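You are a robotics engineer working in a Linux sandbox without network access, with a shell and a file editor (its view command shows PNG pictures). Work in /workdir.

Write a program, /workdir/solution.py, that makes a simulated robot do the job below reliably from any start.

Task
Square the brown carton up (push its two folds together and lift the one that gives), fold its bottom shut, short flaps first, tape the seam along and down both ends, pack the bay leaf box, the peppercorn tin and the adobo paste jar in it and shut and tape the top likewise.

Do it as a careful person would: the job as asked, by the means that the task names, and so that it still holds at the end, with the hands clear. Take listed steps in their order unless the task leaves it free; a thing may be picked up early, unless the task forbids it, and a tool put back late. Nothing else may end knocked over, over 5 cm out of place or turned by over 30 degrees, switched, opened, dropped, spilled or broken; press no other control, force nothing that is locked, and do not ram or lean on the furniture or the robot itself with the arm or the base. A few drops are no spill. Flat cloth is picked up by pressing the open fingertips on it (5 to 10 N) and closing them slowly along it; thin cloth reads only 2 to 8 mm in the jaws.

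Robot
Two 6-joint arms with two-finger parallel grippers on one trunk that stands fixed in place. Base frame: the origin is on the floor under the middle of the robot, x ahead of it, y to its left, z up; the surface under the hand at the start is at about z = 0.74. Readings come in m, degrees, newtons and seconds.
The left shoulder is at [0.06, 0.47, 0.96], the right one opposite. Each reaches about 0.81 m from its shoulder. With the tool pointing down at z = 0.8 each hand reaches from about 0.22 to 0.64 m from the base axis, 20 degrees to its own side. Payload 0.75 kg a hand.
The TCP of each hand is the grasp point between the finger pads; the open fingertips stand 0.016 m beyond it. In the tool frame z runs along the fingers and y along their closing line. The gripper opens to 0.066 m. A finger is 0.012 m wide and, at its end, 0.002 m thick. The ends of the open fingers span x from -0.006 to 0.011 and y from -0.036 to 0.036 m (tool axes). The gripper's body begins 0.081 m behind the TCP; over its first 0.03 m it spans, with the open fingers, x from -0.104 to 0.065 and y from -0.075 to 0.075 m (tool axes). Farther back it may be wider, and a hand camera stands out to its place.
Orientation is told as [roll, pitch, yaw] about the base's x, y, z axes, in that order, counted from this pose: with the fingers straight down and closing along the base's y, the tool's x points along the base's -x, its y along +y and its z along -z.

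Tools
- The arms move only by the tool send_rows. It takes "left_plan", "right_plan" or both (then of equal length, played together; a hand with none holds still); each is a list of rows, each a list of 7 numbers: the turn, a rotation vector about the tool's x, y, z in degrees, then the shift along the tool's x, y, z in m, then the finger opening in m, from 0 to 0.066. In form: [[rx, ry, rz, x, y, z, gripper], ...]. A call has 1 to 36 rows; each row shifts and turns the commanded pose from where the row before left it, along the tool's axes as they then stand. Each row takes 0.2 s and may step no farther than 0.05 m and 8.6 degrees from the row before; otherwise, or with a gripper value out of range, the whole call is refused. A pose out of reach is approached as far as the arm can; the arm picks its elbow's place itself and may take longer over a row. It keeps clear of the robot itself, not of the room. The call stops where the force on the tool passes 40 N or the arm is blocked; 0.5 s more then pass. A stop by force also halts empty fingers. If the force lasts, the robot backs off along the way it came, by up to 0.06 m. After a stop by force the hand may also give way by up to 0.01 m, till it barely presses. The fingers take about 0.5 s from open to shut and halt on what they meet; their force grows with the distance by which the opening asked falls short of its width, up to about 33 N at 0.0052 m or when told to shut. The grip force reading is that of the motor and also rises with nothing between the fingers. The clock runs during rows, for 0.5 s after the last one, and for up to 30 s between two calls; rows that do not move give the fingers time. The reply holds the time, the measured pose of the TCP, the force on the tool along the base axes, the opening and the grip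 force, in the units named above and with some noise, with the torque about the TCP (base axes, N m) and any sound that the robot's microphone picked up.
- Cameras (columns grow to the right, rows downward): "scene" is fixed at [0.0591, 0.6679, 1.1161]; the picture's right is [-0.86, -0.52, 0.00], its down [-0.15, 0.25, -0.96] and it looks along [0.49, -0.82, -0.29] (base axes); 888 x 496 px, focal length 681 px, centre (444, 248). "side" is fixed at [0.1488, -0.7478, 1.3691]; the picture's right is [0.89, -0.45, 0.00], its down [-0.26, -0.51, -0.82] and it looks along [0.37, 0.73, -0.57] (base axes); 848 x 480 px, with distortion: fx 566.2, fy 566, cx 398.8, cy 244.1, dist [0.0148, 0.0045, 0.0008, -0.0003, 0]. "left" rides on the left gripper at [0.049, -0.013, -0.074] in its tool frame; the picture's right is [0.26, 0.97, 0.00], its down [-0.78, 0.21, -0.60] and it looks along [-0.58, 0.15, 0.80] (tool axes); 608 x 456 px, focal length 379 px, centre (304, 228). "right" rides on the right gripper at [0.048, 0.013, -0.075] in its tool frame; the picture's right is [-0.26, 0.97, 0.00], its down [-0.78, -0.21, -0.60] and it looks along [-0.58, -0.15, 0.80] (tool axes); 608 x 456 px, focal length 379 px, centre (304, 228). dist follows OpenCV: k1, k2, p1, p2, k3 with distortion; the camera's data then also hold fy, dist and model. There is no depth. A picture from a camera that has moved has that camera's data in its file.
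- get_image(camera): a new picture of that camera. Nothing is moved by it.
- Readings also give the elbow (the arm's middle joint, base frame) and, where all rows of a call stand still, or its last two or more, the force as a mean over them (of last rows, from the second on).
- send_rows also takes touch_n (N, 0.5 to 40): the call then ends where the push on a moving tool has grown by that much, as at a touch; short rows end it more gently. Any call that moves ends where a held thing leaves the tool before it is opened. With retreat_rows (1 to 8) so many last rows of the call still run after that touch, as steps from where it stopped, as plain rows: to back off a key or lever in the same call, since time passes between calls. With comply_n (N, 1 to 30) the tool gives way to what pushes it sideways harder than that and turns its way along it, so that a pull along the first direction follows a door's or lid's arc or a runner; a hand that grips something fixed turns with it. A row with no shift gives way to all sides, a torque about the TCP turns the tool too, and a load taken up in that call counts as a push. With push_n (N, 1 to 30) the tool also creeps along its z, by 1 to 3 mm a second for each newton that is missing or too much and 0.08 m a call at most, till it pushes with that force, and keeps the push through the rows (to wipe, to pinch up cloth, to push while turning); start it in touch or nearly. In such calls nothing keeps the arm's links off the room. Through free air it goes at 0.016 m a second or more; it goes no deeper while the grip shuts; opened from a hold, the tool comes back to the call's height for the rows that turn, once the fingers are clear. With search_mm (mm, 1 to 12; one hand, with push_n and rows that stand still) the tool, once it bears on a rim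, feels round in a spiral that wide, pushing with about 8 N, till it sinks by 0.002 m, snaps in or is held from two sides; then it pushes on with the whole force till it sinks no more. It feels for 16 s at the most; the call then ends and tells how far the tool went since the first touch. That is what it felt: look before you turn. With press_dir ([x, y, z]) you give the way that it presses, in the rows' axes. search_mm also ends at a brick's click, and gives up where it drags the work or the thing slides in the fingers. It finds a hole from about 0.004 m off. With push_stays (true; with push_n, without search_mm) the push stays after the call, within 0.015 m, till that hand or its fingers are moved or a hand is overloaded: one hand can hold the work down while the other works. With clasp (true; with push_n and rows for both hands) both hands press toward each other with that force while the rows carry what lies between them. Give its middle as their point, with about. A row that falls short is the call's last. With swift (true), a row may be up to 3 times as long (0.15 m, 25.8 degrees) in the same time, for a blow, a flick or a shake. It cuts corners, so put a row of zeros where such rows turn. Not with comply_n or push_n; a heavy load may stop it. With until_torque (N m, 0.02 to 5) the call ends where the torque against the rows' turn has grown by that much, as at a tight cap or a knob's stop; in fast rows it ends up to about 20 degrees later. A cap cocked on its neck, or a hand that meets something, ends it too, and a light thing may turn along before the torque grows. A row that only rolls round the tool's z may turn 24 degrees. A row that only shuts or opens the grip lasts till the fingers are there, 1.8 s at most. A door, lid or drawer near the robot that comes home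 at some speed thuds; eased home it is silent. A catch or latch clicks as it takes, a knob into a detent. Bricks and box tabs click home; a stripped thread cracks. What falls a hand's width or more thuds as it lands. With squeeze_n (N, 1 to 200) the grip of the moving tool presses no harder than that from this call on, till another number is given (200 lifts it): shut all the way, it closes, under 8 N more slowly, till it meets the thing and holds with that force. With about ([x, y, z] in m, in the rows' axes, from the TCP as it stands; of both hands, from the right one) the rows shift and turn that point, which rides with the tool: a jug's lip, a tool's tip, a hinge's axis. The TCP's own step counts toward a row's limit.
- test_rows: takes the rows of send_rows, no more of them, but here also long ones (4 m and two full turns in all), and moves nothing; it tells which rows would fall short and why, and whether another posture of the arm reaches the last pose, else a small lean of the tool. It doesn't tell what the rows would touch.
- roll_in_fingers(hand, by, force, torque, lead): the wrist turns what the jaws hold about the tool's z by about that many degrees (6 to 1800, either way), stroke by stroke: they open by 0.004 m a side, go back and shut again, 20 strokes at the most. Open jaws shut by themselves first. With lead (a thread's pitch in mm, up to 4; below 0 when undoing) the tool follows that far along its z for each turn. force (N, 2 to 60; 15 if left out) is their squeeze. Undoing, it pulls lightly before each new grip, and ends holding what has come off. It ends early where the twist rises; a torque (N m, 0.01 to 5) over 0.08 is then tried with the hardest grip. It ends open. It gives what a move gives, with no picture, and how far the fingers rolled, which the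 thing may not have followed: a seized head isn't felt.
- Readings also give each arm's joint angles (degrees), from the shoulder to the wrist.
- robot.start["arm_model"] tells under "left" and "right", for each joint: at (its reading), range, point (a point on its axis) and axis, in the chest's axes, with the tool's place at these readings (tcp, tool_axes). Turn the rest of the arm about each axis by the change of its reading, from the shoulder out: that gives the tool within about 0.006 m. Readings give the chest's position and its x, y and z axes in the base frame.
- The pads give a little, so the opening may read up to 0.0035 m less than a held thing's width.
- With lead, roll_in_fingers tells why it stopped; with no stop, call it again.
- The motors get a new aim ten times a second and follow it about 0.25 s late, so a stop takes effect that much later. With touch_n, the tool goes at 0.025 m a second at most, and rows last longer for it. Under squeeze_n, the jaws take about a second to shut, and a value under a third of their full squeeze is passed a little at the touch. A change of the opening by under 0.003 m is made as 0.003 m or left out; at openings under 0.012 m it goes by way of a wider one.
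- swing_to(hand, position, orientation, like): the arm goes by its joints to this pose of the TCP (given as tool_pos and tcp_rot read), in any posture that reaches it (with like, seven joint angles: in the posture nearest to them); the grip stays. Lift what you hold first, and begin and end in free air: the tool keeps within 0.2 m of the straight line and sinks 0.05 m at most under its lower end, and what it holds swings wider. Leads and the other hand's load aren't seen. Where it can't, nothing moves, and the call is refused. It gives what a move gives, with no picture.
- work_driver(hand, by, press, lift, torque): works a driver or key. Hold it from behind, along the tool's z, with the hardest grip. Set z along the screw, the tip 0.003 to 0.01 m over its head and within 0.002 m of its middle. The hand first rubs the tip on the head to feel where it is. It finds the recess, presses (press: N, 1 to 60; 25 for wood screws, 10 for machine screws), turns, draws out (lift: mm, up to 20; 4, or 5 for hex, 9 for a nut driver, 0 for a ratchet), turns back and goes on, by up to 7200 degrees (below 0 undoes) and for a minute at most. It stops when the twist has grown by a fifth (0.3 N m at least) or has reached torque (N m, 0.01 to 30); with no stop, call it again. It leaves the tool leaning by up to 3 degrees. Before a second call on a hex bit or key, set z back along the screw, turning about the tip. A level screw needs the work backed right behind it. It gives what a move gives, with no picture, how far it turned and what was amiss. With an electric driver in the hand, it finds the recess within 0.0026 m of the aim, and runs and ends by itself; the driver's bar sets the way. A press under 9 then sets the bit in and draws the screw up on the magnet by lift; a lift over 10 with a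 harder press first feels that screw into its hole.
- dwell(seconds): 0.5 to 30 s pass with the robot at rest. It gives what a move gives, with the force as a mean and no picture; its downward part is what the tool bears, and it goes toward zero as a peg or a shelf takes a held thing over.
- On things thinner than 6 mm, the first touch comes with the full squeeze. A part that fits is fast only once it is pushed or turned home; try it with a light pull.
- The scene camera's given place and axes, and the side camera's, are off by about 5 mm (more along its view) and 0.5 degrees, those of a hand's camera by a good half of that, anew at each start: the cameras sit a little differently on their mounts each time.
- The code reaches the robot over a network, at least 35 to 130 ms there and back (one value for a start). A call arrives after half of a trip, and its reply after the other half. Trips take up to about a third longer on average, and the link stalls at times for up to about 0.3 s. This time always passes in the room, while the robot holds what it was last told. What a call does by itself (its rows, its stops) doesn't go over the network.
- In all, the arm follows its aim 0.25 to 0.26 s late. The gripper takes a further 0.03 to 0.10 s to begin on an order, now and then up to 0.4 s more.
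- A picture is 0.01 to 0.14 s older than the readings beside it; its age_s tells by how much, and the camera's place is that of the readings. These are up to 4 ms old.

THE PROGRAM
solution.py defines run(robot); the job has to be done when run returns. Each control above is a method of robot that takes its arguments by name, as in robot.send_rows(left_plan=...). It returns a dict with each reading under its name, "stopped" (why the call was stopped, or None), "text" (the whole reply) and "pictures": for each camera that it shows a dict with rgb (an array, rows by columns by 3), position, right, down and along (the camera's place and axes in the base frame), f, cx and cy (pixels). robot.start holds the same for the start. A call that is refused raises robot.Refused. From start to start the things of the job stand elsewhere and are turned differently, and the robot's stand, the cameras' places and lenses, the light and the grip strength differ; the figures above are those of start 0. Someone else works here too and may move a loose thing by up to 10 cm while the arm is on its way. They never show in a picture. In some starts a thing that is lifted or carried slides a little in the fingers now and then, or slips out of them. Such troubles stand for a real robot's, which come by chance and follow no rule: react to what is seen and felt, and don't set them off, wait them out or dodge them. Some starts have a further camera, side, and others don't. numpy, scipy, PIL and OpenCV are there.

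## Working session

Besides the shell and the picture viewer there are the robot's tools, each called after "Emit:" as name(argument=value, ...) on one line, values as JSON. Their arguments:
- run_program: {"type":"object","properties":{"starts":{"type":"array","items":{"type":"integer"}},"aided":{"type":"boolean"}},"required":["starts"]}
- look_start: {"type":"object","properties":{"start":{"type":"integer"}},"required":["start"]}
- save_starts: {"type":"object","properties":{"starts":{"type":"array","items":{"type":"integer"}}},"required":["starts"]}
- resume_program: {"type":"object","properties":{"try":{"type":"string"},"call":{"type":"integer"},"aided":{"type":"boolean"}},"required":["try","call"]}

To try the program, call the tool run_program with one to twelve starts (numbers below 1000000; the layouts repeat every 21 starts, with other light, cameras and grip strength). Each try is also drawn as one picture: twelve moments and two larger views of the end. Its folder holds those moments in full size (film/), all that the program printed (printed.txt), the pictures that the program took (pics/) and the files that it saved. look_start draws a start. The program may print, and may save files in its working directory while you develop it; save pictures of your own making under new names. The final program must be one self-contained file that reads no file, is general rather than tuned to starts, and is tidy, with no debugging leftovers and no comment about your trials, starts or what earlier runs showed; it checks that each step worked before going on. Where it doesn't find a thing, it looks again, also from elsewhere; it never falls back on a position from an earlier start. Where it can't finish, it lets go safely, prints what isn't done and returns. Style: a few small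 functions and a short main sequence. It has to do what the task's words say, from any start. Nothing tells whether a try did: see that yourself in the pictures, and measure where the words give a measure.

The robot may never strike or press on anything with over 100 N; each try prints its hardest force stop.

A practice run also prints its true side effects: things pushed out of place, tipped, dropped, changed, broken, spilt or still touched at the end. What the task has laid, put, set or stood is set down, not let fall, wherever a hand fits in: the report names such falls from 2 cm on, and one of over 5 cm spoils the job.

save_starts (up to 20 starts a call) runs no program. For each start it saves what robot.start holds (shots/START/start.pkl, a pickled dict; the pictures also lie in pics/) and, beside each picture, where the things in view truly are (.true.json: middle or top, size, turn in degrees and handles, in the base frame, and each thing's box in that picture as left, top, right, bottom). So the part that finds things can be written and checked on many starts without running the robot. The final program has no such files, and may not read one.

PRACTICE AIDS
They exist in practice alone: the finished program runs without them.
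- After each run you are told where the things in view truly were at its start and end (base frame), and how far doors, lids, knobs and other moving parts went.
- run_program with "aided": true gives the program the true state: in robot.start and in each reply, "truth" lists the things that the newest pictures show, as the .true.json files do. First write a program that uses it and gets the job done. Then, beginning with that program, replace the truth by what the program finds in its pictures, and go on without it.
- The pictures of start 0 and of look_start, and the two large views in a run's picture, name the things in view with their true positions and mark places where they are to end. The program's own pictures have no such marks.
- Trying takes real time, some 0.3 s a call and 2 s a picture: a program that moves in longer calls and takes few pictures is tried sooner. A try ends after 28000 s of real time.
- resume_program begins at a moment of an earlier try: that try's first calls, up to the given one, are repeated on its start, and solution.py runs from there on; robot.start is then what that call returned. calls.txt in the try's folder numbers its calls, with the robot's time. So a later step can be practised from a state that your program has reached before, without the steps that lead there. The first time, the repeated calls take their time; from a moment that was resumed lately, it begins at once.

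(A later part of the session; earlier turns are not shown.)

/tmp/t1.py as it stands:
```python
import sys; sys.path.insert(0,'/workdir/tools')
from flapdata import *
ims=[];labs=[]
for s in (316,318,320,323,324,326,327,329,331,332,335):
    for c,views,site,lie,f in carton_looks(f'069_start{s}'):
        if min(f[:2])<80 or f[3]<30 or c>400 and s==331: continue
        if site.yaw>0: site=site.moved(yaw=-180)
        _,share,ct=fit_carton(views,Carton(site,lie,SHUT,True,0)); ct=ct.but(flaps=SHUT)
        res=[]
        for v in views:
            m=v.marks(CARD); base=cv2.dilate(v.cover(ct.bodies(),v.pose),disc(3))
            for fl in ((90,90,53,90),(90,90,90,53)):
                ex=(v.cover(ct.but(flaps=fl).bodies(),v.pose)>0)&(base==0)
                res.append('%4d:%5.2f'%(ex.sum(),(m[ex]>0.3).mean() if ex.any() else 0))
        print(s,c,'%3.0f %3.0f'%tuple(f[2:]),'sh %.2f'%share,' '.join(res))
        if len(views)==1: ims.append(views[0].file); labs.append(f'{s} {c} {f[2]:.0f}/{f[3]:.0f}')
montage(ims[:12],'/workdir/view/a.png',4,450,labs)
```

```bash
cd /workdir && cat src/i_pack.py src/k_job.py
```

```text
# ---------------------------------------------------------------- packing

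# The fingers tilt along the thing's azimuth and grip it off its middle by along; lean and veer help them to reach.
Grasp = namedtuple('Grasp', 'side azimuth tilt along lean veer', defaults=(0, 0))
PACKING_TILT = 27
LIFT = {'left': 0.08, 'right': 0.2}              # the right hand has to pass over the carton
SLOTS = {BAY.name: (-1, 1), TIN.name: (1, 1), JAR.name: (1, -1)}      # corners of the carton


def grasping(kind, item, grasp, grip=OPEN):
    way = heading(grasp.azimuth)
    axes = turn(way, grasp.lean) @ pointing(grasp.azimuth + grasp.veer, grasp.tilt)
    return item.at(0, 0, kind.hull[3] - 0.009) + way * grasp.along, axes, grip, NONE


def grasp_cost(room, kind, item, grasp):
    pose = grasping(kind, item, grasp)
    stages = pose, raised(pose, LIFT[grasp.side])
    if any(inverse(grasp.side, *stage[:2]) is None for stage in stages):
        return 1000.0
    return float(max(room.strain(grasp.side, stage, (kind, TRAY), 0.013) for stage in stages))


def packing_grasp(room, kind, item):
    """The cost of the best grasp with which the right hand can put a thing into the carton, and that grasp."""
    radial = bearing(item.place - SHOULDER['right'])
    azimuths = (item.yaw, item.yaw + 180) if kind.period else radial + np.arange(-60, 61, 15)
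    grasps = [Grasp('right', azimuth, PACKING_TILT + more, 0.02 * (kind is BAY)) for azimuth in azimuths for more in (0, 7, 14)]
    unease = lambda grasp: 1 - cosd(grasp.azimuth - radial) + over(grasp.tilt, PACKING_TILT, 7)
    return min((grasp_cost(room, kind, item, grasp) + unease(grasp), grasp) for grasp in grasps)


def fetching_grasp(room, kind, item):
    """Likewise for any grasp of either hand that will do to bring the thing nearer."""
    grasps = []
    for side, tilt, lean in itertools.product(SHOULDER, (5, 20, 30, 40, 48), (0, -7, 7, -14, 14, -20, 20)):
        if kind.period:
            ways = itertools.product((item.yaw, item.yaw + 180), (0, -0.025, 0.025), (0, -12, 12))
        else:
            ways = [(bearing(item.place - SHOULDER[side]) + turned, 0, 0) for turned in range(-90, 91, 15)]
        grasps += [Grasp(side, azimuth, tilt, along, lean, veer) for azimuth, along, veer in ways]
    unease = lambda grasp: np.sum((V(*grasp[2:]) / V(45, 0.03, 10, 10)) ** 2)
    return min((grasp_cost(room, kind, item, grasp) + unease(grasp) + 0.3 * (1 - cosd(grasp.azimuth - bearing(item.place - SHOULDER[grasp.side]))), grasp) for grasp in grasps)


def halfway(room, kind, grasp):
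    """The cost of the best free spot where the right hand can take a thing over, that spot, and the grasp that sets it down."""
    tray, best = room.site(TRAY), (np.inf, None, None)
    for x, y, yaw in itertools.product(np.arange(room.front + 0.04, room.back - 0.03, 0.015),
                                       np.arange(-0.01, 0.19, 0.015), (35, 55, 75, 95)):
        item = Site(V(x, y, TABLE), yaw)
        foot = item.points(rim_points(kind))
        on_tray = np.all(np.abs((foot - tray.place) @ tray.axes)[:, :2] < V(0.069, 0.114))
        cost = over(-room.gap(foot, (kind, TRAY) if on_tray else (kind,)), -0.018, 0.005) + ((y - 0.07) / 0.1) ** 2
        if cost < min(best[0], 8):
            cost += min(grasp_cost(room, kind, item, Grasp('right', yaw, PACKING_TILT + more, 0.02 * (kind is BAY))) + more / 7
                        for more in (0, 7))
            for azimuth in (yaw, yaw - 180) if kind.period else (yaw - 40, yaw - 130):
                way = Grasp(grasp.side, azimuth, grasp.tilt, grasp.along)
                best = min(best, (cost + grasp_cost(room, kind, item, way), item, way), key=lambda choice: choice[0])
    return best


def route(room, kind):
    """The cost of packing a thing, its first grasp, and the spot and grasp to set it down with if it needs a second."""
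    direct = *packing_grasp(room, kind, room.site(kind)), None
    if direct[0] < 3:
        return direct
    cost, grasp = fetching_grasp(room, kind, room.site(kind))
    further, *relay = halfway(room, kind, grasp)
    return direct if direct[0] < 3 + cost + further else (3 + cost + further, grasp, relay)


def check_held(arm, kind):
    if not 0.042 < arm.opening < 0.058:
        raise Trouble(f'the {kind.name} is not in the fingers')


def pick(rig, arm, kind, item, grasp):
    send(rig, arm, raised(grasping(kind, item, grasp), LIFT[arm.side]))
    item = hover_over(rig, arm, kind, item, raised(grasping(kind, item, grasp), 0.06))
    pose = grasping(kind, item, grasp)
    rig.one(arm, arm.line(raised(pose, 0.03)))
    rig.settle(arm)
    rig.one(arm, arm.line(pose, step=0.008))
    rig.settle(arm)
    rig.one(arm, [(*pose[:2], 0, NONE)] * 6, squeeze_n=9 if kind is BAY else 16)
    show('gripped', kind)
    check_held(arm, kind)
    rig.one(arm, arm.line(raised(arm.pose, 0.03), raised(arm.pose, LIFT[arm.side]), step=0.018))
    show('lifted', kind)
    check_held(arm, kind)
    peek(arm)


def put_down(rig, arm, kind, item, grasp):
    pose = grasping(kind, item, grasp, 0)
    send(rig, arm, raised(pose, LIFT[arm.side]))
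    rig.one(arm, arm.line(raised(pose, 0.02), step=0.02))
    rig.settle(arm)
    rig.one(arm, arm.line(raised(pose, -0.002), step=0.005))
    show('put', kind)
    check_held(arm, kind)
    rig.one(arm, arm.line(*[(None, None, OPEN)] * 4, raised((*pose[:2], OPEN), LIFT[arm.side]), step=0.015))
    show('let go', kind)


def put_in(rig, kind, box):
    """Lowers a thing between the open flaps, moves it over to its corner and lets go of it on the floor."""
    arm, (end, side) = rig.right, SLOTS[kind.name]
    axes = box.axes @ pointing(90 * side, PACKING_TILT)
    at = lambda u, v, z, lean=0: (box.at(end * u, side * v, kind.hull[3] - 0.005 + z), turn(box.v, -end * lean) @ axes)
    way_in = [at(0, 0.018, 0.155), at(0, 0.041, 0.135), at(0, 0.042, 0.06), at(0.04, 0.042, 0.025, 9)]
    rig.travel(None, (*at(0, 0.018, 0.2), 0))
    rig.settle(arm)
    rig.move(right=arm.line(*way_in, step=0.012))
    rig.settle(arm)
    show('in', kind)
    rig.move(right=arm.line(at(0.04, 0.042, 0.003, 9), step=0.005))
    show('floor', kind)
    check_held(arm, kind)
    rig.move(right=arm.line(*[(None, None, 0.062)] * 4, at(0.04, 0.042, 0.04, 9), *way_in[2::-1], at(0, 0.018, 0.21), step=0.012))
    show('packed', kind)


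# ---------------------------------------------------------------- the job

class Job:
    """The steps of the job. Each sees what came of it, and can be begun again after trouble."""

    def __init__(self, rig):
        self.rig = rig
        self.guesses = []               # what the carton may be like, the likeliest first
        self.in_hand = None             # the arm that holds something, what that is, and how to put it back
        self.waiting = [BAY, TIN, JAR]
        self.flaws = []

    def survey(self):
        rig = self.rig
        flat, views = calibrate(rig)
        foot = flat.points(FLAT_RIM)[:, 0]
        room = self.room = Room(min(0.29, foot.min()), foot.max() + 0.02)
        if room.back < 0.57:
            behind = V(room.back, HOME.place[1], TABLE)
            room.back = max(room.back, bare_depth(view_from(rig, rig.right, behind + V(-0.17, 0, 0.42), behind), behind))
        say('    front %.3f back %.3f (%.3f)' % (room.front, room.back, foot.max() + 0.02))
        for arm, kind, side in ((rig.right, GUN, V(0.45, -0.57, TABLE)), (rig.left, TRAY, V(0.48, 0.15, TABLE))):
            room.note(kind, look_for(rig, arm, kind, find(views, kind, side, 0.3) or Site(side, 0)))
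        for kind in self.waiting:
            room.note(kind, look_for(rig, rig.left, kind, find(views, kind, room.site(TRAY).place, 0.15) or room.site(TRAY)))
        park(rig, rig.left)
        self.gun_home, self.carton = room.site(GUN), Carton(flat, 'lying', STANDING, True, 88)

    def make_room(self):
        """Chooses where to work, and moves the gun aside if it is in the way there."""
        room = self.room
        squaring = squaring_site(room, self.carton.site, [GUN])
        inverted = closing_site(room, self.carton.but(lie='inverted'), [GUN])
        upright = closing_site(room, self.carton.but(lie='upright'), [GUN, *self.waiting])
        self.landing = {'inverted': landing_site(room, UPEND, inverted, 0), 'lying': lying_site(room),
                        'upright': landing_site(room, STAND_UP, upright, 0.07)}
        clasps = [(squaring, UPEND, False), (self.landing['inverted'], UPEND, True),
                  (self.landing['lying'], STAND_UP, False), (self.landing['upright'], STAND_UP, True)]
        self.parking = parking_site(room, self.gun_home, squaring, clasps)
        if not parking_site(room, room.site(GUN), squaring, clasps[:2]).near(room.site(GUN), 0.012, 5):
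            self.fetch_gun()
            self.lay_gun(self.parking)

    def fetch_gun(self):
        gun = self.room.note(GUN, look_for(self.rig, self.rig.right, GUN, self.room.site(GUN)))
        self.in_hand = self.rig.right, GUN, lambda: self.lay_gun(gun)
        take_gun(self.rig, gun)

    def lay_gun(self, site):
        lay_gun_down(self.rig, self.room.note(GUN, site))
        self.in_hand = None

    def return_gun(self):
        for _ in range(3):
            if look_for(self.rig, self.rig.right, GUN, self.room.site(GUN)).near(self.gun_home, 0.025, 15):
                return
            self.fetch_gun()
            self.lay_gun(self.gun_home)
        raise Trouble('the tape gun is not in its place')

    def see(self, arms=None):
        """Finds the carton again, and which of the guesses about it is right."""
        for _ in range(3):
            self.views = carton_views(self.rig, arms or self.rig.arms, self.guesses[0])
            fits = sorted((fit_carton(self.views, guess) for guess in self.guesses), key=lambda fit: -fit[0])
            if {SHUT, AJAR} <= {guess.flaps for guess in self.guesses}:
                is_shut = slot_width(self.views[-1], fits[0][2].rim) < 0.005
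                say('      slot %.0f' % (1000 * slot_width(self.views[-1], fits[0][2].rim)))
                fits = [fit for fit in fits if (fit[2].flaps == SHUT) == is_shut]
            _, share, self.carton = fits[0]
            told(BOX, self.carton.site, '')
            if share > 0.4 and self.carton.site.near(self.guesses[0].site, 0.05, 360):
                self.guesses = [self.carton]
                return self.carton
            self.guesses = [guess.but(site=Site(self.carton.site.place, guess.site.yaw)) for guess in self.guesses]
        raise Trouble('the carton is not seen as it should be')

    def expect(self, **changes):
        """Notes what a move should make of the carton, beside what it was before."""
        self.guesses = [self.carton.but(**changes), self.carton]

    def carry(self, choose):
        """Carries the carton to the site that is chosen for it, unless it may stay where it is."""
        for _ in range(3):
            before, goal = self.carton, choose()
            if before.site.near(goal, 0.012, 5):
                return
            self.expect(site=goal)
            tumble(self.rig, before.site, goal, shifting(self.room, before, goal))
            self.see()
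        raise Trouble('the carton could not be moved to its place')

    def place_flat(self):
        for tries in range(8):
            flat = look_for(self.rig, self.rig.right, FLAT, self.carton.site.moved(u=0.075)).moved(u=-0.075)
            self.carton = self.carton.but(site=flat, skew=90)
            goal = squaring_site(self.room, flat)
            if flat.near(goal, 0.006 + 0.002 * tries, 2 + 0.5 * tries):
                return
            degrees = goal.yaw - flat.yaw
            stop = swivelling_site(self.room, flat, goal) if abs(degrees) > 2 else goal
            if abs(degrees) > 2 and flat.near(stop, 0.025, 1):
                self.expect(site=swivelled(flat, degrees))
                swivel(self.rig, flat, degrees)
            else:
                self.expect(site=Site(stop.place, flat.yaw))
                slide(self.rig, flat, stop.place)
            self.carton = self.guesses[0]
        raise Trouble('the flat carton could not be moved to its place')

    def square_up(self):
        for _ in range(3):
            if self.carton.lie != 'lying' or self.carton.skew < 5:
                return
            if self.carton.skew > 80:
                self.place_flat()
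            self.guesses = [self.carton.but(skew=skew) for skew in (0, 40, 85)]
            square(self.rig, self.carton.site, min(84, 90 - self.carton.skew))
            self.see()
        raise Trouble('the carton does not stay square')

    def upend(self):
        self.square_up()
        self.turn_over(UPEND)

    def turn_over(self, how):
        before = self.carton
        if before.lie == how.before:
            self.expect(site=self.landing[how.after], lie=how.after, flaps=STANDING, open_below=how is UPEND,
                        skew=before.skew * (how is UPEND))
            tumble(self.rig, before.site, self.landing[how.after], how)
            self.see()
        if self.carton.lie != how.after:
            raise Trouble('the carton did not turn over')

    def shut(self):
        """Folds the upper flaps, and leaves the left hand holding the long ones down."""
        rig = self.rig
        self.carry(lambda: closing_site(self.room, self.carton, [GUN, BOX], self.carton.site))
        for before, after, fold in ((STANDING, SHORT_IN, fold_short_flaps), (SHORT_IN, NEAR_IN, fold_near_flap)):
            if self.carton.flaps == before:
                self.expect(flaps=after)
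                fold(rig, self.carton.rim)
                if self.see().flaps != after:
                    raise Trouble('a flap did not stay folded')
        before = self.carton
        if before.flaps == SHUT:
            return take_hold(rig, before.rim)
        self.guesses = [before.but(flaps=flaps) for flaps in (SHUT, AJAR, NEAR_IN)]
        fold_long_flaps(rig, before.rim, 30 * (before.flaps == AJAR))
        if self.see([rig.right]).flaps != SHUT:
            raise Trouble('the long flaps are not shut')

    def tape_end(self, last=False):
        """Shuts the carton, and tapes the right half of its seam and the end wall below that."""
        rig = self.rig
        for _ in range(3):
            self.shut()
            rim = self.carton.rim
            self.guesses = [self.carton, self.carton.but(flaps=AJAR)]
            self.fetch_gun()
            tape_half(rig, rim)
            let_go(rig, rim)
            self.lay_gun(self.gun_home if last else self.parking)
            if self.see().flaps != SHUT:
                raise Trouble('the tape does not hold the flaps')
            if is_taped(rig, self.views[-1], self.carton.rim):
                return
        self.flaws.append('the tape has a gap')

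    def turn_round(self):
        """Turns the carton end for end, in three stages."""
        if self.carton.site.yaw > -120:
            self.carry(lambda: turning_site(self.room, self.carton))
            self.pivot = self.carton.site.place
        for yaw in (-130, -220, HOME.yaw - 180):
            before = self.carton
            if before.site.yaw > yaw + 10:
                self.expect(site=Site(self.pivot, yaw))
                steer(self.rig, before.rim, self.guesses[0].rim)
                if self.see().site.yaw > yaw + 10:
                    raise Trouble('the carton did not turn round')
        self.carton = self.carton.but(site=self.carton.site.moved(yaw=180))
        self.guesses = [self.carton]

    def next_to_pack(self):
        """The first thing that can be packed with ease, or else the easiest, and its route."""
        routes = []
        for kind in self.waiting:
            routes.append((*route(self.room, kind), kind))
            say('    route', kind.name, '%.1f' % routes[-1][0], routes[-1][1], routes[-1][2] and (routes[-1][2][0].place[:2], routes[-1][2][1]))
            if routes[-1][0] < 9:
                break
        cost, grasp, relay, kind = min(routes, key=lambda choice: choice[0])
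        if cost > 200:
            raise Trouble(f'the {kind.name} is out of reach')
        return kind, grasp, relay

    def is_packed(self, kind):
        """Looks into the carton, and strikes a thing off if it is seen there."""
        box = self.carton.site
        view = view_from(self.rig, self.rig.right, box.at(0, 0, 0.38), box.place, 40)
        inside = view.cover([box.points(block((-0.105, 0.105), (-0.07, 0.07), (0.01, 0.05)))], view.pose)
        say('    inside', [(k.name[:3], int((view.marks(k.colour)[inside > 0] > 0.5).sum())) for k in (BAY, TIN, JAR)])
        if (view.marks(kind.colour)[inside > 0] > 0.5).sum() < 600:
            return False
        self.waiting.remove(kind)
        del self.room.things[kind.name]
        return True

    def pack_one(self):
        """Takes the next thing to the carton, by way of a spot between the hands if need be."""
        rig, room = self.rig, self.room
        room.note(BOX, self.carton.site)
        for _ in range(4):
            kind, grasp, relay = self.next_to_pack()
            arm = getattr(rig, grasp.side)
            park(rig, rig.left if arm is rig.right else rig.right)
            before = room.site(kind)
            item = room.note(kind, look_for(rig, arm, kind, before))
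            if not item.near(before, 0.02, 360) or kind.period and abs(sind(item.yaw - before.yaw)) > 0.17:
                continue
            self.in_hand = arm, kind, lambda: put_down(rig, arm, kind, item, grasp)
            pick(rig, arm, kind, item, grasp)
            if relay:
                put_down(rig, arm, kind, room.note(kind, relay[0]), relay[1])
                self.in_hand = None
                continue
            put_in(rig, kind, self.carton.site)
            self.in_hand = None
            if not self.is_packed(kind):
                self.flaws.append(f'the {kind.name} is not seen in the carton')
                self.waiting.remove(kind)
                del room.things[kind.name]
            return self.see()
        raise Trouble(f'the {kind.name} could not be brought to the carton')

    def pack(self, count):
        while len(self.waiting) > 3 - count:
            self.pack_one()

    def withdraw(self):
        """Lifts both hands clear; puts back what one of them holds, or looks for what it has lost."""
        rig = self.rig
        rig.move(*[arm.line(*way_out(arm), step=0.015) for arm in rig.arms])
        for arm in rig.arms:
            rig.anchor(arm)
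        if not self.in_hand:
            return
        (arm, kind, put_back), self.in_hand = self.in_hand, None
        if arm.grip == 0 and arm.opening > 0.012:
            return put_back()
        arm.load, arm.lever = (0, NONE), NONE
        if arm.grip == 0:
            below = self.room.note(kind, Site(V(*arm.at[0][:2], TABLE), self.room.site(kind).yaw))
            if kind is GUN or not self.is_packed(kind):
                self.room.note(kind, look_for(rig, arm, kind, below))

    def insist(self, step, *details):
        """Tries a step till it works; after trouble, withdraws and looks at the carton first."""
        for tries in range(4):
            try:
                if tries:
                    self.withdraw()
                    if self.guesses:
                        self.see()
                return step(*details)
            except Trouble as error:
                trouble = error
                say('TROUBLE', error, '@', [f.name for f in traceback.extract_tb(error.__traceback__)][1:])
        raise trouble
```

```bash
cd /workdir && cat src/e_carton.py dev/h2.py dev/t1.py
```

```text
# ---------------------------------------------------------------- moving and squaring the carton

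def slide(rig, flat, place):
    """Presses both fingertips on the middle of the flat carton and slides it over the table."""
    arm, down, way = rig.right, -8 * Z, place - flat.place
    start = with_tip(flat.at(0.075, 0, 0.0125), pointing(flat.yaw + 180, 0), OPEN)
    rig.travel(None, raised(start, 0.07))
    rig.go(None, raised(start, 0.015))
    rig.settle(arm)
    rig.move(right=arm.line(start, (None, None, None, down), step=0.005))
    rig.go(None, (start[0] + way, None, None, down + 2 * unit(way)), 0.008)
    rig.go(None, (arm.goal[0] + arm.miss() * V(1, 1, 0),), 0.008)
    show('slid')
    above = (*arm.at, OPEN, NONE)
    rig.move(right=arm.line(above, raised(above, 0.06), step=0.015))


def swivelled(flat, degrees):
    """The flat carton's site after a turn about the middle of where it bears on the table."""
    return flat.moved(u=0.06, yaw=degrees).moved(u=-0.06)


def swivelling(flat, degrees, share, gap=0):
    """The fingertips on an edge of the flat carton's right end, when it has made a share of a turn."""
    point = swivelled(flat, degrees * share).at(0.215, -np.sign(degrees) * (0.132 + gap), 0.004)
    return with_tip(point, pointing(flat.yaw + 180, 0))


def swivel(rig, flat, degrees):
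    """Turns the flat carton by pushing on that edge."""
    start = swivelling(flat, degrees, 0, 0.015)
    rig.travel(None, raised(start, 0.08))
    rig.go(None, raised(start, 0.015))
    rig.settle(rig.right)
    rig.go(None, start, 0.005)
    rig.move(right=rig.right.line(*[swivelling(flat, degrees, share) for share in np.linspace(0, 1, 6)],
                                  swivelling(flat, degrees, 1, 0.01), step=0.006))
    show('swivelled %.0f' % degrees)
    rig.go(None, raised(rig.right.pose, 0.08), 0.02)


LEFT_EDGE, RIGHT_EDGE = V(-0.002, 0, 0.016), V(0.0025, -OPEN / 2, 0.016)


def at_left_fold(flat, gap=0, height=-0.001, tilt=24, push=NONE):
    """The shut fingers, tilted so that with one corner on the table the other is as high as the crease."""
    axes = frame(flat.u * sind(tilt) - Z * cosd(tilt), -flat.u)
    return with_tip(flat.at(-0.12 - gap, 0, height), axes, 0, push, V(0.007, 0, 0.016))


def at_right_fold(flat, angle, push=NONE, gap=0, lift=0):
    """The outer finger on the right fold, when the walls have risen by an angle."""
    tilt, depth = np.interp(angle, (30, 75), (25, 16)), np.interp(angle, (12, 45), (-0.0035, 0.004))
    fold = flat.at(0.112 + WIDE * cosd(angle) + gap, 0, 0.005 + WIDE * sind(angle) + lift)
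    axes = frame(-flat.u * sind(tilt) - Z * cosd(tilt), -flat.v)
    return with_tip(fold, axes, OPEN, push, RIGHT_EDGE - Z * depth)


def squeezing(flat, angle, lift=0, tilt=24, force=21):
    """Both hands pushing the two folds together along the line between them."""
    force = np.interp(angle, (12, 22, 45, 90), (force, 12, 6, 4))
    push = force * unit(flat.axes @ V(LONG + WIDE * cosd(angle), 0, WIDE * sind(angle)))
    down = -Z * np.interp(angle, (15, 30), (5, 1))
    return (at_left_fold(flat, tilt=np.interp(angle, (30, 75), (tilt, 38)), push=flat.u * (push @ flat.u) + down),
            at_right_fold(flat, angle, -push, lift=np.interp(angle, (15, 60), (lift, -0.003))))


def meet_right_fold(rig, flat, height):
    """Brings the right fingertip against its fold at just a height; returns the lift that it takes to get there."""
    lift = height - TABLE - 0.0082
    for _ in range(5):
        rig.go(None, at_right_fold(flat, 0, gap=0.02, lift=lift), 0.005)
        rig.go(None, at_right_fold(flat, 0, lift=lift), 0.005)
        wrong = rig.right.point(RIGHT_EDGE)[2] - height
        say('    meet %.1f' % (wrong * 1000))
        if abs(wrong) < 0.0007:
            break
        lift -= 0.8 * wrong
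    return lift


def spring_open(rig, flat):
    """Pushes the folds together at their creases and lifts the right one till it gives; returns how the fingers are set."""
    span = lambda: np.linalg.norm(rig.right.point(RIGHT_EDGE) - rig.left.point(LEFT_EDGE))
    rig.go(None, at_right_fold(flat, 0, -4 * Z, gap=0.023, lift=-0.009), 0.004)
    table = np.clip(rig.right.point(RIGHT_EDGE)[2] - 0.00085, TABLE - 0.004, TABLE + 0.004)
    for height, tilt, force in ((0.0093, 24, 21), (0.0085, 21, 24), (0.0102, 24, 26), (0.009, 27, 26)):
        lift = meet_right_fold(rig, flat, table + height)
        rig.go(*squeezing(flat, 0, lift, tilt, force))
        before = span()
        rig.move(*zip(*[squeezing(flat, angle, lift, tilt, force) for angle in range(2, 17, 2)]))
        show('probe table %.1f span %.1f shrink %.1f' % ((table - TABLE) * 1000, before * 1000, (before - span()) * 1000))
        if 0.0018 < before - span() < 0.009:
            return lift, tilt
        rig.move(*zip(*[squeezing(flat, angle, lift, tilt, force * angle / 16) for angle in range(14, -1, -2)]))
    raise Trouble('the folds did not give')


def square(rig, flat, first):
    """Raises the walls of the lying carton from an angle to well past square, from which they spring back."""
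    left, right = rig.left, rig.right
    rig.travel(at_left_fold(flat, 0.01, 0.09), at_right_fold(flat, first, gap=0.015, lift=0.09))
    rig.go(at_left_fold(flat, 0.008, 0.012), at_right_fold(flat, first, gap=0.015, lift=0.01), 0.02)
    rig.settle(left, right)
    rig.go(at_left_fold(flat, 0.008, push=-5 * Z), at_right_fold(flat, first, gap=0.015), 0.004)
    flat, setting = flat.moved(u=-0.008), ()
    if first < 6:
        first, setting = 16, spring_open(rig, flat)
    else:
        rig.go(None, at_right_fold(flat, first), 0.005)
        rig.go(*squeezing(flat, first))
    for angles in (range(2, 31, 2), range(33, 85, 3)):
        if angles[-1] > first:
            rig.move(*zip(*[squeezing(flat, angle, *setting) for angle in angles if angle > first]))
            show('arc')
            if max(np.linalg.norm(arm.miss()) for arm in rig.arms) > 0.022:
                raise Trouble('the walls did not rise with the fingers')
    pressing = lambda angle: at_right_fold(flat, angle, lift=-0.004, push=(
        -Z * np.interp(angle, (85, 95, 105, 120), (10, 7, 4, 2.5)) - flat.u * np.interp(angle, (85, 105), (2, 0))))
    rig.go(None, pressing(84))
    show('press')
    rig.move(left=left.line(*[at_left_fold(flat, gap, height, 38) for gap, height in ((0.01, 0.006), (0.04, 0.09), (0.15, 0.17))]))
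    rig.move(right=[pressing(angle) for angle in np.linspace(87, 138, 18)])
    rig.wait(6)
    show('over')
    rig.move(right=[at_right_fold(flat, angle, lift=0.002) for angle in np.linspace(135, 90, 16)])
    rig.move(right=right.line(at_right_fold(flat, 90, gap=0.004, lift=0.01),
                              at_right_fold(flat, 90, gap=0.02, lift=0.07), step=0.012))
    show('free')


def clasping(site, height, angle, offset, roll, gap=0, force=0):
    """Both hands on the end walls of a carton that is turned by an angle about its length."""
    axes = site.axes @ turn(X, angle)
    middle = site.at(0, 0, height) + axes @ offset
    left = frame(site.u * cosd(9) - Z * sind(9), -site.v)
    right = axes @ turn(X, roll) @ frame(-X * cosd(10) - Z * sind(10), -Z)
    return (with_tip(middle - site.u * (END + gap), left, 0, site.u * force, V(0.002, 0, 0.0165)),
            with_tip(middle + site.u * (END + gap), right, 0.054, -site.u * force, V(0.004, 0, 0.0165)))


# How the carton lies before and after, its turn about its length, where it is clasped, the right hand's roll.
Tumble = namedtuple('Tumble', 'before after angle offset roll')
UPEND = Tumble('lying', 'inverted', -90, V(0, -0.02, 0.04), -24)
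LAY_BACK = Tumble('inverted', 'lying', 90, V(0, 0.04, 0.018), -114)
STAND_UP = Tumble('lying', 'upright', 90, V(0, 0.032, 0.035), -114)


def tumbling(site, how, done, gap=0, force=0):
    """The clasp before or after a tumble."""
    return clasping(site, MIDDLE[how.after if done else how.before], how.angle * done, how.offset, how.roll, gap, force)


def check_clasp(rig):
    span = np.linalg.norm(rig.right.point(TIP) - rig.left.point(TIP))
    show('clasp %.0f' % (span * 1000))
    if span < 2 * END - 0.012:
        raise Trouble('the carton has slipped from between the hands')


def tumble(rig, start, end, how):
    """Clasps the carton by its end walls, lifts it, gives it its turn and sets it down."""
    rig.travel(*[raised(pose, 0.1) for pose in tumbling(start, how, False, 0.06)], (EASY_WRIST, V(0, 0, 1.5, 1.5, 1.5, 0)))
    rig.go(*tumbling(start, how, False, 0.02))
    rig.settle(*rig.arms)
    rig.go(*tumbling(start, how, False), 0.007)
    rig.go(*tumbling(start, how, False, 0, 10))
    top = 0.17 if how.angle else MIDDLE[how.before] + 0.025
    lifting = [(start, height, 0) for height in np.linspace(MIDDLE[how.before], top, 10)[1:]]
    turning = [(start.toward(end, t), top, how.angle * t) for t in np.linspace(0, 1, 19)[1:]]
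    for stages in (lifting[:3], lifting[3:], turning):
        check_clasp(rig)
        rig.move(*zip(*[clasping(*stage, how.offset, how.roll, 0, 10) for stage in stages]))
    check_clasp(rig)
    rig.go(*tumbling(end, how, True, 0, 10), 0.007)
    show('down')
    rig.go(*tumbling(end, how, True))
    rig.go(*tumbling(end, how, True, 0.02), 0.007)
    rig.go(*[raised(pose, 0.125) for pose in tumbling(end, how, True, 0.07)])
    show('free')


def steering(rim, wall, gap=0, force=0):
    """Two fingertips on opposite walls, the left one on the wall that faces so many degrees from the carton's yaw."""
    line, veer = heading(rim.yaw + wall), 0.3 * (rim.yaw + wall - 95)
    reach = gap + (SIDE_WALL if wall % 180 else END)
    return [with_tip(rim.at(0, 0, -0.025) + line * side * reach, axes, 0, -line * side * force)
            for side, axes in ((1, pointing(veer - 72, 72)), (-1, pointing(veer + 100, 62) @ turn(Z, 16)))]


def steer(rig, start, end):
    """Holds the carton between two fingertips and turns it on the table, by a quarter turn at most."""
    wall = 90 * round((95 - (start.yaw + end.yaw) / 2) / 90)
    rig.travel(*[raised(pose, 0.13) for pose in steering(start, wall, 0.03)])
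    rig.go(*steering(start, wall, 0.015), 0.02)
    rig.settle(*rig.arms)
    rig.go(*steering(start, wall), 0.006)
    rig.go(*steering(start, wall, 0, 8))
    show('clasp')
    count = 2 + int(max(abs(end.yaw - start.yaw) / 3.5, np.linalg.norm(end.place - start.place) / 0.007))
    rig.move(*zip(*[steering(start.toward(end, t), wall, 0, 8) for t in np.linspace(0, 1, count)]))
    show('turned')
    rig.go(*steering(end, wall))
    rig.go(*steering(end, wall, 0.02), 0.007)
    rig.go(*[raised(pose, 0.14) for pose in steering(end, wall, 0.035)])
import os, pickle, time, traceback, io
np.set_printoptions(precision=3, suppress=True, linewidth=170)
DRY = False
FITS = []
LOG = open('log.txt', 'w')
def say(*a, **k): print(*a, **k, file=LOG, flush=True)
class Spy:
    def __init__(s, robot, first=0):
        s.robot = robot; s.start = robot.start; s.Refused = robot.Refused; s.n = first; s.log = []; s.truth = {}; s.rig = None; s.rep = robot.start; s.note('start', {}, robot.start)
    def note(s, name, kw, rep):
        for t in rep.get('truth', []):
            n = t['name'].replace('brown carton ', ''); old = s.truth.get(n)
            if old and 'centre' in t and n in ('bay leaf box', 'peppercorn tin', 'adobo paste jar', 'pink tray', 'leaflet', 'red tape gun', 'brown carton'):
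                far = all(np.linalg.norm(V(*r[h + '_tool_pos']) - c) > (0.13 if 'tin' in n or 'jar' in n or 'bay' in n else 0.22) for r in (rep, s.rep) if 'left_tool_pos' in r for h in ('left', 'right') for c in (V(*t['centre']), V(*old['centre'])))
                if (far or n in ('pink tray', 'leaflet')) and np.linalg.norm(V(*t['centre']) - old['centre']) > 0.006: say('    MOVED', n, old['centre'], t['centre'], old['yaw'], t['yaw'], t['tilt'], 'calls', old['call'], s.n)
            s.truth[n] = dict(t, call=s.n)
        if 'left_tool_pos' in rep: s.rep = rep
        arms = {a.side: pickle.loads(pickle.dumps(a.__dict__)) for a in (s.rig.left, s.rig.right)} if s.rig else None
        s.log.append(dict(call=s.n, name=name, kw={k: v for k, v in kw.items() if 'plan' not in k}, arms=arms,
                          rep={k: ({c: {a: b for a, b in p.items() if a != 'rgb'} for c, p in v.items()} if k == 'pictures' else v) for k, v in rep.items()}))
        if name not in ('start', 'get_image'):
            for line in rep['text'].split('\n'):
                if line.strip() and not line.startswith(('t:', 'left_', 'right_', 'chest', 'left joints', 'right joints', 'truth', 'stops so far')): say('    call', s.n, line[:230])
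    def __getattr__(s, name):
        def call(**kw):
            rep = getattr(s.robot, name)(**kw); s.n += 1; s.note(name, kw, rep); return rep
        return call
NAMES = {'tray': 'pink tray', 'tape gun': 'red tape gun', 'flat carton': 'brown carton'}
def told(kind, site, text):
    T = SPY.truth; out = ['      saw', kind.name, site.place[:2], '%.1f' % site.yaw]
    if kind is BOX and 'left wall' in T and 'right wall' in T:
        a, b = V(*T['left wall']['centre']), V(*T['right wall']['centre']); t = dict(centre=(a + b) / 2, yaw=bearing(b - a), call=min(T['left wall']['call'], T['right wall']['call']))
        text += ' w %.1f' % T['left wall']['now'] + ' | ' + ' | '.join(FITS); FITS.clear()
    else: t = T.get(NAMES.get(kind.name, kind.name))
    if t:
        c = V(*t['centre']) + (heading(t['yaw']) * 0.075 if kind is FLAT else 0)
        out += ['err', ((site.place - c)[:2] * 1000).round().astype(int), '%.1f' % ((site.yaw - t['yaw'] + 90) % 180 - 90) if kind.period else '', 'old' if t['call'] < SPY.n - 4 else '']
    say(*out, text)
def peek(arm): SPY.rig.look(arm)
def show(tag='', thing=None):
    T = SPY.truth; g = lambda n: T.get(n, {}).get('now'); c = T.get('brown carton', {}); r = SPY.rig
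    f = lambda v: '/'.join('-' if x is None else f'{x:.0f}' for x in v)
    out = [f"[{SPY.n}] {tag} t={SPY.rep['t']:.0f}"] + [f"{a.side[0]}:e{f((a.at[0] - a.goal[0]) * 1000)} F{f(a.force)} o{a.opening * 1000:.0f}" + (f' J{f(np.degrees(a.reading - a.target))}' if np.abs(a.reading - a.target).max() > 0.1 else '') for a in (r.left, r.right)]
    if T: out += ['w', g('left wall'), 'b', f([g(n + ' bottom flap') for n in ('left', 'right', 'front', 'back')]), 't', f([g(n + ' top flap') for n in ('left', 'right', 'front', 'back')]), f(V(*c.get('centre', (0, 0, 0))) * 1000), f([c.get('yaw'), c.get('tilt')])]
    t = T.get('red tape gun' if thing == 1 else thing.name) if thing else None
    if t:
        arm = min(r.arms, key=lambda a: np.linalg.norm(a.at[0] - t['centre'])); p, R = arm.at
        out += ['|', f(V(*t['centre']) * 1000), f([t['yaw'], t['tilt']]), 'in hand', f(R.T @ (V(*t['centre']) - p) * 1000), 'old' if t['call'] != SPY.n else '']
    say(*out)
def pack_state(x):
    if isinstance(x, Site): return ('@site', x.place, x.yaw)
    if isinstance(x, Room): return ('@room', x.front, x.back, {n: pack_state(s) for n, (k, s) in x.things.items()})
    if isinstance(x, Carton): return ('@carton', pack_state(x.site), *x[1:])
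    if isinstance(x, Kind): return ('@kind', x.name)
    if isinstance(x, list): return [pack_state(v) for v in x]
    if isinstance(x, dict): return {k: pack_state(v) for k, v in x.items() if k not in ('rig', 'views')}
    return x
def unpack_state(x):
    if isinstance(x, tuple) and x and isinstance(x[0], str) and x[0] == '@site': return Site(*x[1:])
    if isinstance(x, tuple) and x and isinstance(x[0], str) and x[0] == '@room':
        r = Room(*x[1:3]); [r.note(k, unpack_state(x[3][k.name])) for k in (BAY, TIN, JAR, TRAY, GUN, BOX) if k.name in x[3]]; return r
    if isinstance(x, tuple) and x and isinstance(x[0], str) and x[0] == '@carton': return Carton(unpack_state(x[1]), *x[2:])
    if isinstance(x, tuple) and x and isinstance(x[0], str) and x[0] == '@kind': return next(k for k in (BAY, TIN, JAR) if k.name == x[1])
    if isinstance(x, list): return [unpack_state(v) for v in x]
    if isinstance(x, dict): return {k: unpack_state(v) for k, v in x.items()}
    return x
def checkpoint(name, job):
    r = SPY.rig
    r.wait(0.5) if SPY.log[-1]['name'] == 'get_image' else None
    pickle.dump(dict(call=SPY.n, arms={a.side: a.__dict__ for a in r.arms}, truth=SPY.truth, state=pack_state(job.__dict__)), open(f'ck_{name}.pkl', 'wb'))
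    say('CHECKPOINT', name, SPY.n)
def steps_of(job):
    face = lambda p: [(p + 'tape1', job.tape_end), (p + 'spin', job.turn_round), (p + 'tape2', lambda: job.tape_end(p == 't_'))]
    return [('survey', job.survey), ('plan', job.make_room), ('square', job.square_up), ('upend', job.upend), *face('b_'),
            ('back', lambda: job.turn_over(LAY_BACK)), ('stand', lambda: job.turn_over(STAND_UP)), *[(f'pack{i}', lambda i=i: job.pack(i)) for i in (1, 2, 3)], *face('t_'), ('gun', job.return_gun)]
def run(robot):
    global SPY
    here = os.getcwd().split('start')[-1]
    ck = pickle.load(open(f'/workdir/runs/{RESUME[0]}_start{here}/ck_{RESUME[1]}.pkl', 'rb')) if RESUME else None
    SPY = Spy(robot, ck['call'] if ck else 0); rig = SPY.rig = Rig(SPY); job = SPY.job = Job(rig)
    if ck:
        SPY.truth = {**ck['truth'], **SPY.truth}; job.__dict__.update(unpack_state(ck['state']))
        for a in rig.arms: a.__dict__.update(ck['arms'][a.side])
    todo = steps_of(job)
    names = [n for n, _ in todo]
    try:
        for name, step in todo[names.index(RESUME[1]) + 1 if RESUME else 0:]:
            job.insist(step); checkpoint(name, job)
            if name == STOP: break
    except Exception: say('FAILED', *[l for l in traceback.format_exc().split('\n') if 'File' in l or 'Error' in l or 'Trouble' in l][-6:], sep='\n')
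    finally: pickle.dump(SPY.log, open('log.pkl', 'wb'))
def steps_of(job):
    def guns():
        global LOOSE_GRIP
        for LOOSE_GRIP in (14, 9 if SPY.start['right_tool_pos'][0] * 1e4 % 2 < 1 else 20):
            say('    LOOSE', LOOSE_GRIP)
            job.fetch_gun()
            job.rig.travel(None, rolling(Site(V(0.41, -0.18, 0.93), -98), 0.2, 0.04)); show('nose down', 1); peek(job.rig.right)
            job.lay_gun(job.parking)
        LOOSE_GRIP = 14
    def virtual():
        job.carton = Carton(job.landing['upright'].moved(z=0.005), 'upright', STANDING, False, 0)
        job.guesses = []; Job.see = lambda *a: None
    return [('survey', job.survey), ('plan', job.make_room), ('guns', guns), ('flat', job.place_flat), ('virtual', virtual), *[(f'pack{i}', lambda i=i: job.pack(i)) for i in (1, 2, 3)]]
```

```bash
cd /workdir && cat src/f_flaps.py src/g_tape.py
```

```text
# ---------------------------------------------------------------- folding the flaps

def on_flap(rim, inward, angle, radius, along=0):
    """A point on the outer face of the flap that folds toward inward, and the way a push folds it."""
    is_short = abs(inward @ rim.u) > 0.5
    hinge = rim.at(0, along, -0.0037) - inward * 0.111 if is_short else rim.at(along, 0) - inward * 0.076
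    normal = inward * cosd(angle) - Z * sind(angle)
    return hinge + (inward * sind(angle) + Z * cosd(angle)) * radius - normal * 0.002, normal


def crease_force(angle):
    """The push near its edge that a new long flap takes; a short one takes two thirds of it."""
    return np.interp(angle, (0, 15, 25, 36, 52), (0, 8, 8, 6.5, 5))


def pad_on(point, inward, across, push=NONE, lean=0, gap=0.03):
    """Fingers down, with the end of the outer pad on a flap."""
    axes = frame(-inward * sind(lean) - Z * cosd(lean), across)
    return with_tip(point + (inward * cosd(lean) - Z * sind(lean)) * gap / 2, axes, gap, push)


def left_on_short(rim, angle, share=1):
    point, normal = on_flap(rim, rim.u, angle, np.interp(angle, (20, 80), (0.058, 0.05)))
    return with_tip(point, pointing(rim.yaw, 66), 0, normal * 0.62 * crease_force(angle) * share)


def right_on_short(rim, inward, angle, share=1):
    point, normal = on_flap(rim, inward, angle, np.interp(angle, (30, 90), (0.062, 0.05)), 0.01)
    return pad_on(point, inward, -rim.v, normal * 0.62 * crease_force(angle) * share)


def fold_short_flaps(rig, rim):
    """Folds both at once, so that the light carton stays put, then bends each past level."""
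    left, right = rig.left, rig.right
    both = lambda angle: (left_on_short(rim, angle), right_on_short(rim, -rim.u, angle))
    rig.travel(*[raised(pose, 0.06) for pose in both(-18)])
    rig.go(*both(-18))
    rig.settle(left, right)
    show('ready')
    for angles in (np.arange(-12, 31, 3), np.arange(33, 81, 3)):
        rig.move(*zip(*[both(angle) for angle in angles]))
        show('short')
    rig.move(left=left.line(raised(left_on_short(rim.moved(u=-0.1), 0), 0.05),
                            after=[left_on_short(rim, angle, 0) for angle in range(72, 0, -8)]))
    show('left off')
    for inward, first in ((-rim.u, 81), (rim.u, 24)):
        if first < 80:
            start = right_on_short(rim, inward, first, 0)
            rig.move(right=right.line(raised(start, 0.04), start, step=0.02))
        rig.move(right=[right_on_short(rim, inward, angle, np.interp(angle, (40, 80), (0, 1.2)))
                        for angle in range(first, 116, 4)])
        rig.wait(6)
        show('deep')
        back = [right_on_short(rim, inward, angle, 0) for angle in range(105, 40, -8)]
        rig.move(right=right.line(raised(back[-1], 0.06), after=back))
        show('back')


def wedging(rim, depth, grip, down=0, back=0):
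    axes = frame(-Z * cosd(7) - rim.v * sind(7), -rim.v)
    return with_tip(rim.at(0, 0.028, -depth), axes, grip, -Z * down - rim.v * back)


def left_on_near(rim, angle, strength=0):
    point, normal = on_flap(rim, rim.v, angle, np.interp(angle, (20, 65), (0.061, 0.052)), -0.008)
    axes = pointing(rim.yaw + 56, np.interp(angle, (0, 40, 70), (68, 62, 58)))
    return with_tip(point, axes, 0, normal * crease_force(angle) * strength)


def fold_near_flap(rig, rim):
    """The right hand's fingers, wedged between the short flaps, hold them down till the near flap traps them."""
    left, right = rig.left, rig.right
    rig.travel(raised(left_on_near(rim, -30), 0.1), wedging(rim, -0.12, 0.048))
    rig.move(left=left.line(left_on_near(rim, -20)),
             right=right.line(wedging(rim, -0.035, 0.048), wedging(rim, -0.012, 0.048)))
    rig.settle(left, right)
    grip = OPEN
    rig.go(None, wedging(rim, -0.012, grip))
    show('open')
    for depth in np.arange(-0.008, 0.029, 0.004):
        if right.opening < grip - 0.007:
            grip = right.opening + 0.004
        rig.go(None, wedging(rim, depth, grip, np.interp(depth, (-0.008, -0.004, 0.004, 0.012, 0.028), (4, 8, 11, 10, 5))))
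        show('wedge')
    rig.go(left_on_near(rim, 0), None, 0.007)
    rig.follow(lambda angle, strength: (left_on_near(rim, angle, strength),
                                        wedging(rim, depth, grip, 5, 0.9 * strength * crease_force(angle) * cosd(angle))),
               (7, 14, 21, 28, 36, 45, 54, 63, 72), 1.25)
    rig.wait(2)
    rig.move([left_on_near(rim, angle) for angle in range(65, -11, -6)], [wedging(rim, depth, grip, 5)])
    rig.move(left.line(raised(left_on_near(rim, -30), 0.08), step=0.012),
             right.line(wedging(rim, 0.022, 0.03), wedging(rim, -0.11, 0.03), step=0.012))
    show('out')


def bracing(rim, gap=0, force=0):
    return with_tip(rim.at(-0.012, -0.0775 - gap, -0.012), pointing(rim.yaw + 56, 68), 0, rim.v * force)


def right_on_far(rim, angle, strength=0, gap=0.03):
    point, normal = on_flap(rim, -rim.v, angle, np.interp(angle, (50, 90), (0.064, 0.052)), -0.005)
    push = normal * strength * crease_force(angle) - Z * np.interp(angle, (0, 15, 45, 80, 90), (0, 4, 1, 1, 3.5))
    return pad_on(point, -rim.v, -rim.u, push, np.interp(angle, (50, 80), (0, -12)), gap)


def holding(rim, angle=90, down=8):
    """The left hand's near finger on the near flap; when that is level, its far finger is on the far flap."""
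    point, normal = on_flap(rim, rim.v, angle, np.interp(angle, (40, 90), (0.062, 0.047)), -0.068)
    axes = pointing(rim.yaw + 20, 48)
    push = normal * np.interp(angle, (30, 90), (0, 6)) - Z * down
    return with_tip(point, axes, OPEN, push, V(0.007, -OPEN / 2, 0.016))


def fold_long_flaps(rig, rim, first):
    """Folds the far flap on from an angle against the bracing left hand, which then shuts the near one and holds both."""
    left, right = rig.left, rig.right
    before = right_on_far(rim, first - 10)[:3]
    rig.travel(raised(bracing(rim, 0.04), 0.13), raised(right_on_far(rim, 10), 0.06))
    rig.move(left=left.line(bracing(rim, 0.03), bracing(rim, 0.02)), right=right.line(raised(before, 0.04), before))
    rig.settle(left, right)
    rig.go(bracing(rim), right_on_far(rim, first), 0.007)
    rig.follow(lambda angle, strength: (bracing(rim, 0, strength * crease_force(angle) * cosd(angle)),
                                        right_on_far(rim, angle, strength)),
               [angle for angle in (7, 14, 22, 30, 40, 50, 60, 70, 80) if angle > first], 1)
    rig.move(left.line(bracing(rim), step=0.007), right.line(right_on_far(rim, 90, 0.9), right_on_far(rim, 90, 0.9, 0), step=0.005))
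    away = bracing(rim, 0.03)
    rig.move(left=left.line(away, (away[0] + V(0, 0.12, 0.12),)))
    ready = holding(rim, 25, 0)
    rig.travel((ready[0] + V(0, 0.06, 0.08), ready[1], OPEN), None)
    rig.move(left=left.line(raised(ready, 0.03), ready))
    rig.settle(left)
    show('left ready')
    rig.move(left=[holding(rim, angle, 0) for angle in range(27, 91, 3)])
    rig.go(holding(rim), None)
    show('held')
    rig.move(right=right.line(raised(right.pose, 0), raised(right.pose, 0.1), step=0.012))
    show('out')


# ---------------------------------------------------------------- taping

HANDLE = V(-0.048, -0.017, 0.029)                # where the gun is gripped, in its frame
HELD = frame(X * sind(41) - Z * cosd(41), -X).T  # its axes in the tool's frame once it bears on the hand
ROLLER = HELD @ V(0.189, -0.0335, 0)             # its roller's middle then
GUN_LOAD = (0.48, V(-0.055, 0.015, 0.04))
LOOSE_GRIP = 14                                  # a squeeze that carries it, but lets it swing


def pivoting(gun, angle, grip=0):
    """The hand on the handle when the gun is raised by an angle about its nose, which rests on the table."""
    return gun.points(HANDLE + V(1 - cosd(angle), 0, sind(angle)) * 0.19), gun.axes @ DOWN, grip, NONE


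def check_gun(arm):
    if not 0.017 < arm.opening < 0.029:
        raise Trouble('the tape gun is not in the fingers')


def take_gun(rig, gun):
    """Grips the handle from above and lets the gun swing in the fingers till it bears on the hand."""
    arm = rig.right
    send(rig, arm, raised(pivoting(gun, 0, OPEN), 0.15))
    gun = hover_over(rig, arm, GUN, gun, raised(pivoting(gun, 0, OPEN), 0.11))
    grasp = pivoting(gun, 0, 0.05)
    rig.go(None, raised(grasp, 0.04))
    rig.settle(arm)
    rig.go(None, grasp, 0.012)
    rig.settle(arm)
    rig.move(right=[pivoting(gun, 0)] * 5, squeeze_n=LOOSE_GRIP)
    show('shut', 1)
    check_gun(arm)
    arm.load = (0.25, NONE)
    rig.move(right=[pivoting(gun, angle) for angle in range(4, 45, 4)])
    show('pivoted', 1)
    arm.load = GUN_LOAD
    rig.go(None, raised(arm.pose, 0.015), 0.005)
    rig.move(right=[arm.pose] * 3, squeeze_n=200)
    rig.go(None, raised(arm.pose, 0.045), 0.015)
    show('lifted', 1)
    check_gun(arm)
    peek(arm)


def lay_gun_down(rig, gun):
    arm = rig.right
    arm.lever = NONE
    rig.travel(None, raised(pivoting(gun, 44), 0.07))
    rig.go(None, raised(pivoting(gun, 44), 0.02), 0.02)
    rig.settle(arm)
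    rig.go(None, pivoting(gun, 44), 0.007)
    arm.load = (0.25, NONE)
    rig.move(right=[pivoting(gun, angle) for angle in range(41, -1, -3)])
    arm.load = (0, NONE)
    rig.go(None, pivoting(gun, 0))
    show('laid', 1)
    rig.move(right=[pivoting(gun, 0, 0.05)] * 3)
    rig.go(None, raised(arm.pose, 0.14), 0.02)


def rolling(rim, u, z, push=NONE):
    """The hand's pose for the gun, nose down, with its roller over the seam's line."""
    return with_tip(rim.at(u, 0, z), frame(-rim.v, -Z * cosd(2) + rim.u * sind(2)) @ HELD.T, 0, push, ROLLER)


def tape_half(rig, rim):
    """Rolls tape up the right end wall and along the seam to past its middle."""
    arm = rig.right
    arm.lever = ROLLER
    at = lambda *where: rolling(rim, *where)
    roller = lambda: (arm.at[0] + arm.at[1] @ arm.lever - rim.place) @ rim.axes
    rig.travel(None, at(0.2, 0.04))
    show('nose down', 1)
    peek(arm)
    rig.go(None, at(0.145, -0.034), 0.02)
    rig.settle(arm)
    rig.go(None, at(0.131, -0.034), 0.005)
    for u in (0.122, 0.117, 0.112):
        rig.go(None, at(u, -0.034, -9 * rim.u), 0.005)
        if 'rip' in rig.heard:
            break
    show(f'wall {u:.3f} {roller()}', 1)
    rig.go(None, at(u, -0.008, Z - 9 * rim.u), 0.004)
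    show('up', 1)
    rig.go(None, at(0.138, -0.008), 0.006)
    rig.move(right=arm.line(at(0.136, 0.033), at(0.093, 0.033), step=0.02))
    rig.settle(arm)
    rig.move(right=arm.line(at(0.093, 0.021), at(0.093, 0.02, -6 * Z), step=0.005))
    show(f'top {roller()}', 1)
    peek(rig.left)
    rig.go(None, at(-0.02, 0.02, -rim.u - 6 * Z), 0.006)
    show('rolled', 1)
    rig.move(right=arm.line(at(-0.02, 0.036), at(0.02, 0.07), at(0.2, 0.07), step=0.015))
    show('off', 1)


def take_hold(rig, rim):
    arm = rig.left
    rig.travel(raised(holding(rim), 0.08), None)
    rig.go(raised(holding(rim), 0.015), None)
    rig.settle(arm)
    rig.go(holding(rim), None, 0.005)


def let_go(rig, rim):
    rig.move(left=rig.left.line(raised(holding(rim), 0), raised(holding(rim.moved(u=-0.06)), 0.08), step=0.015))
```

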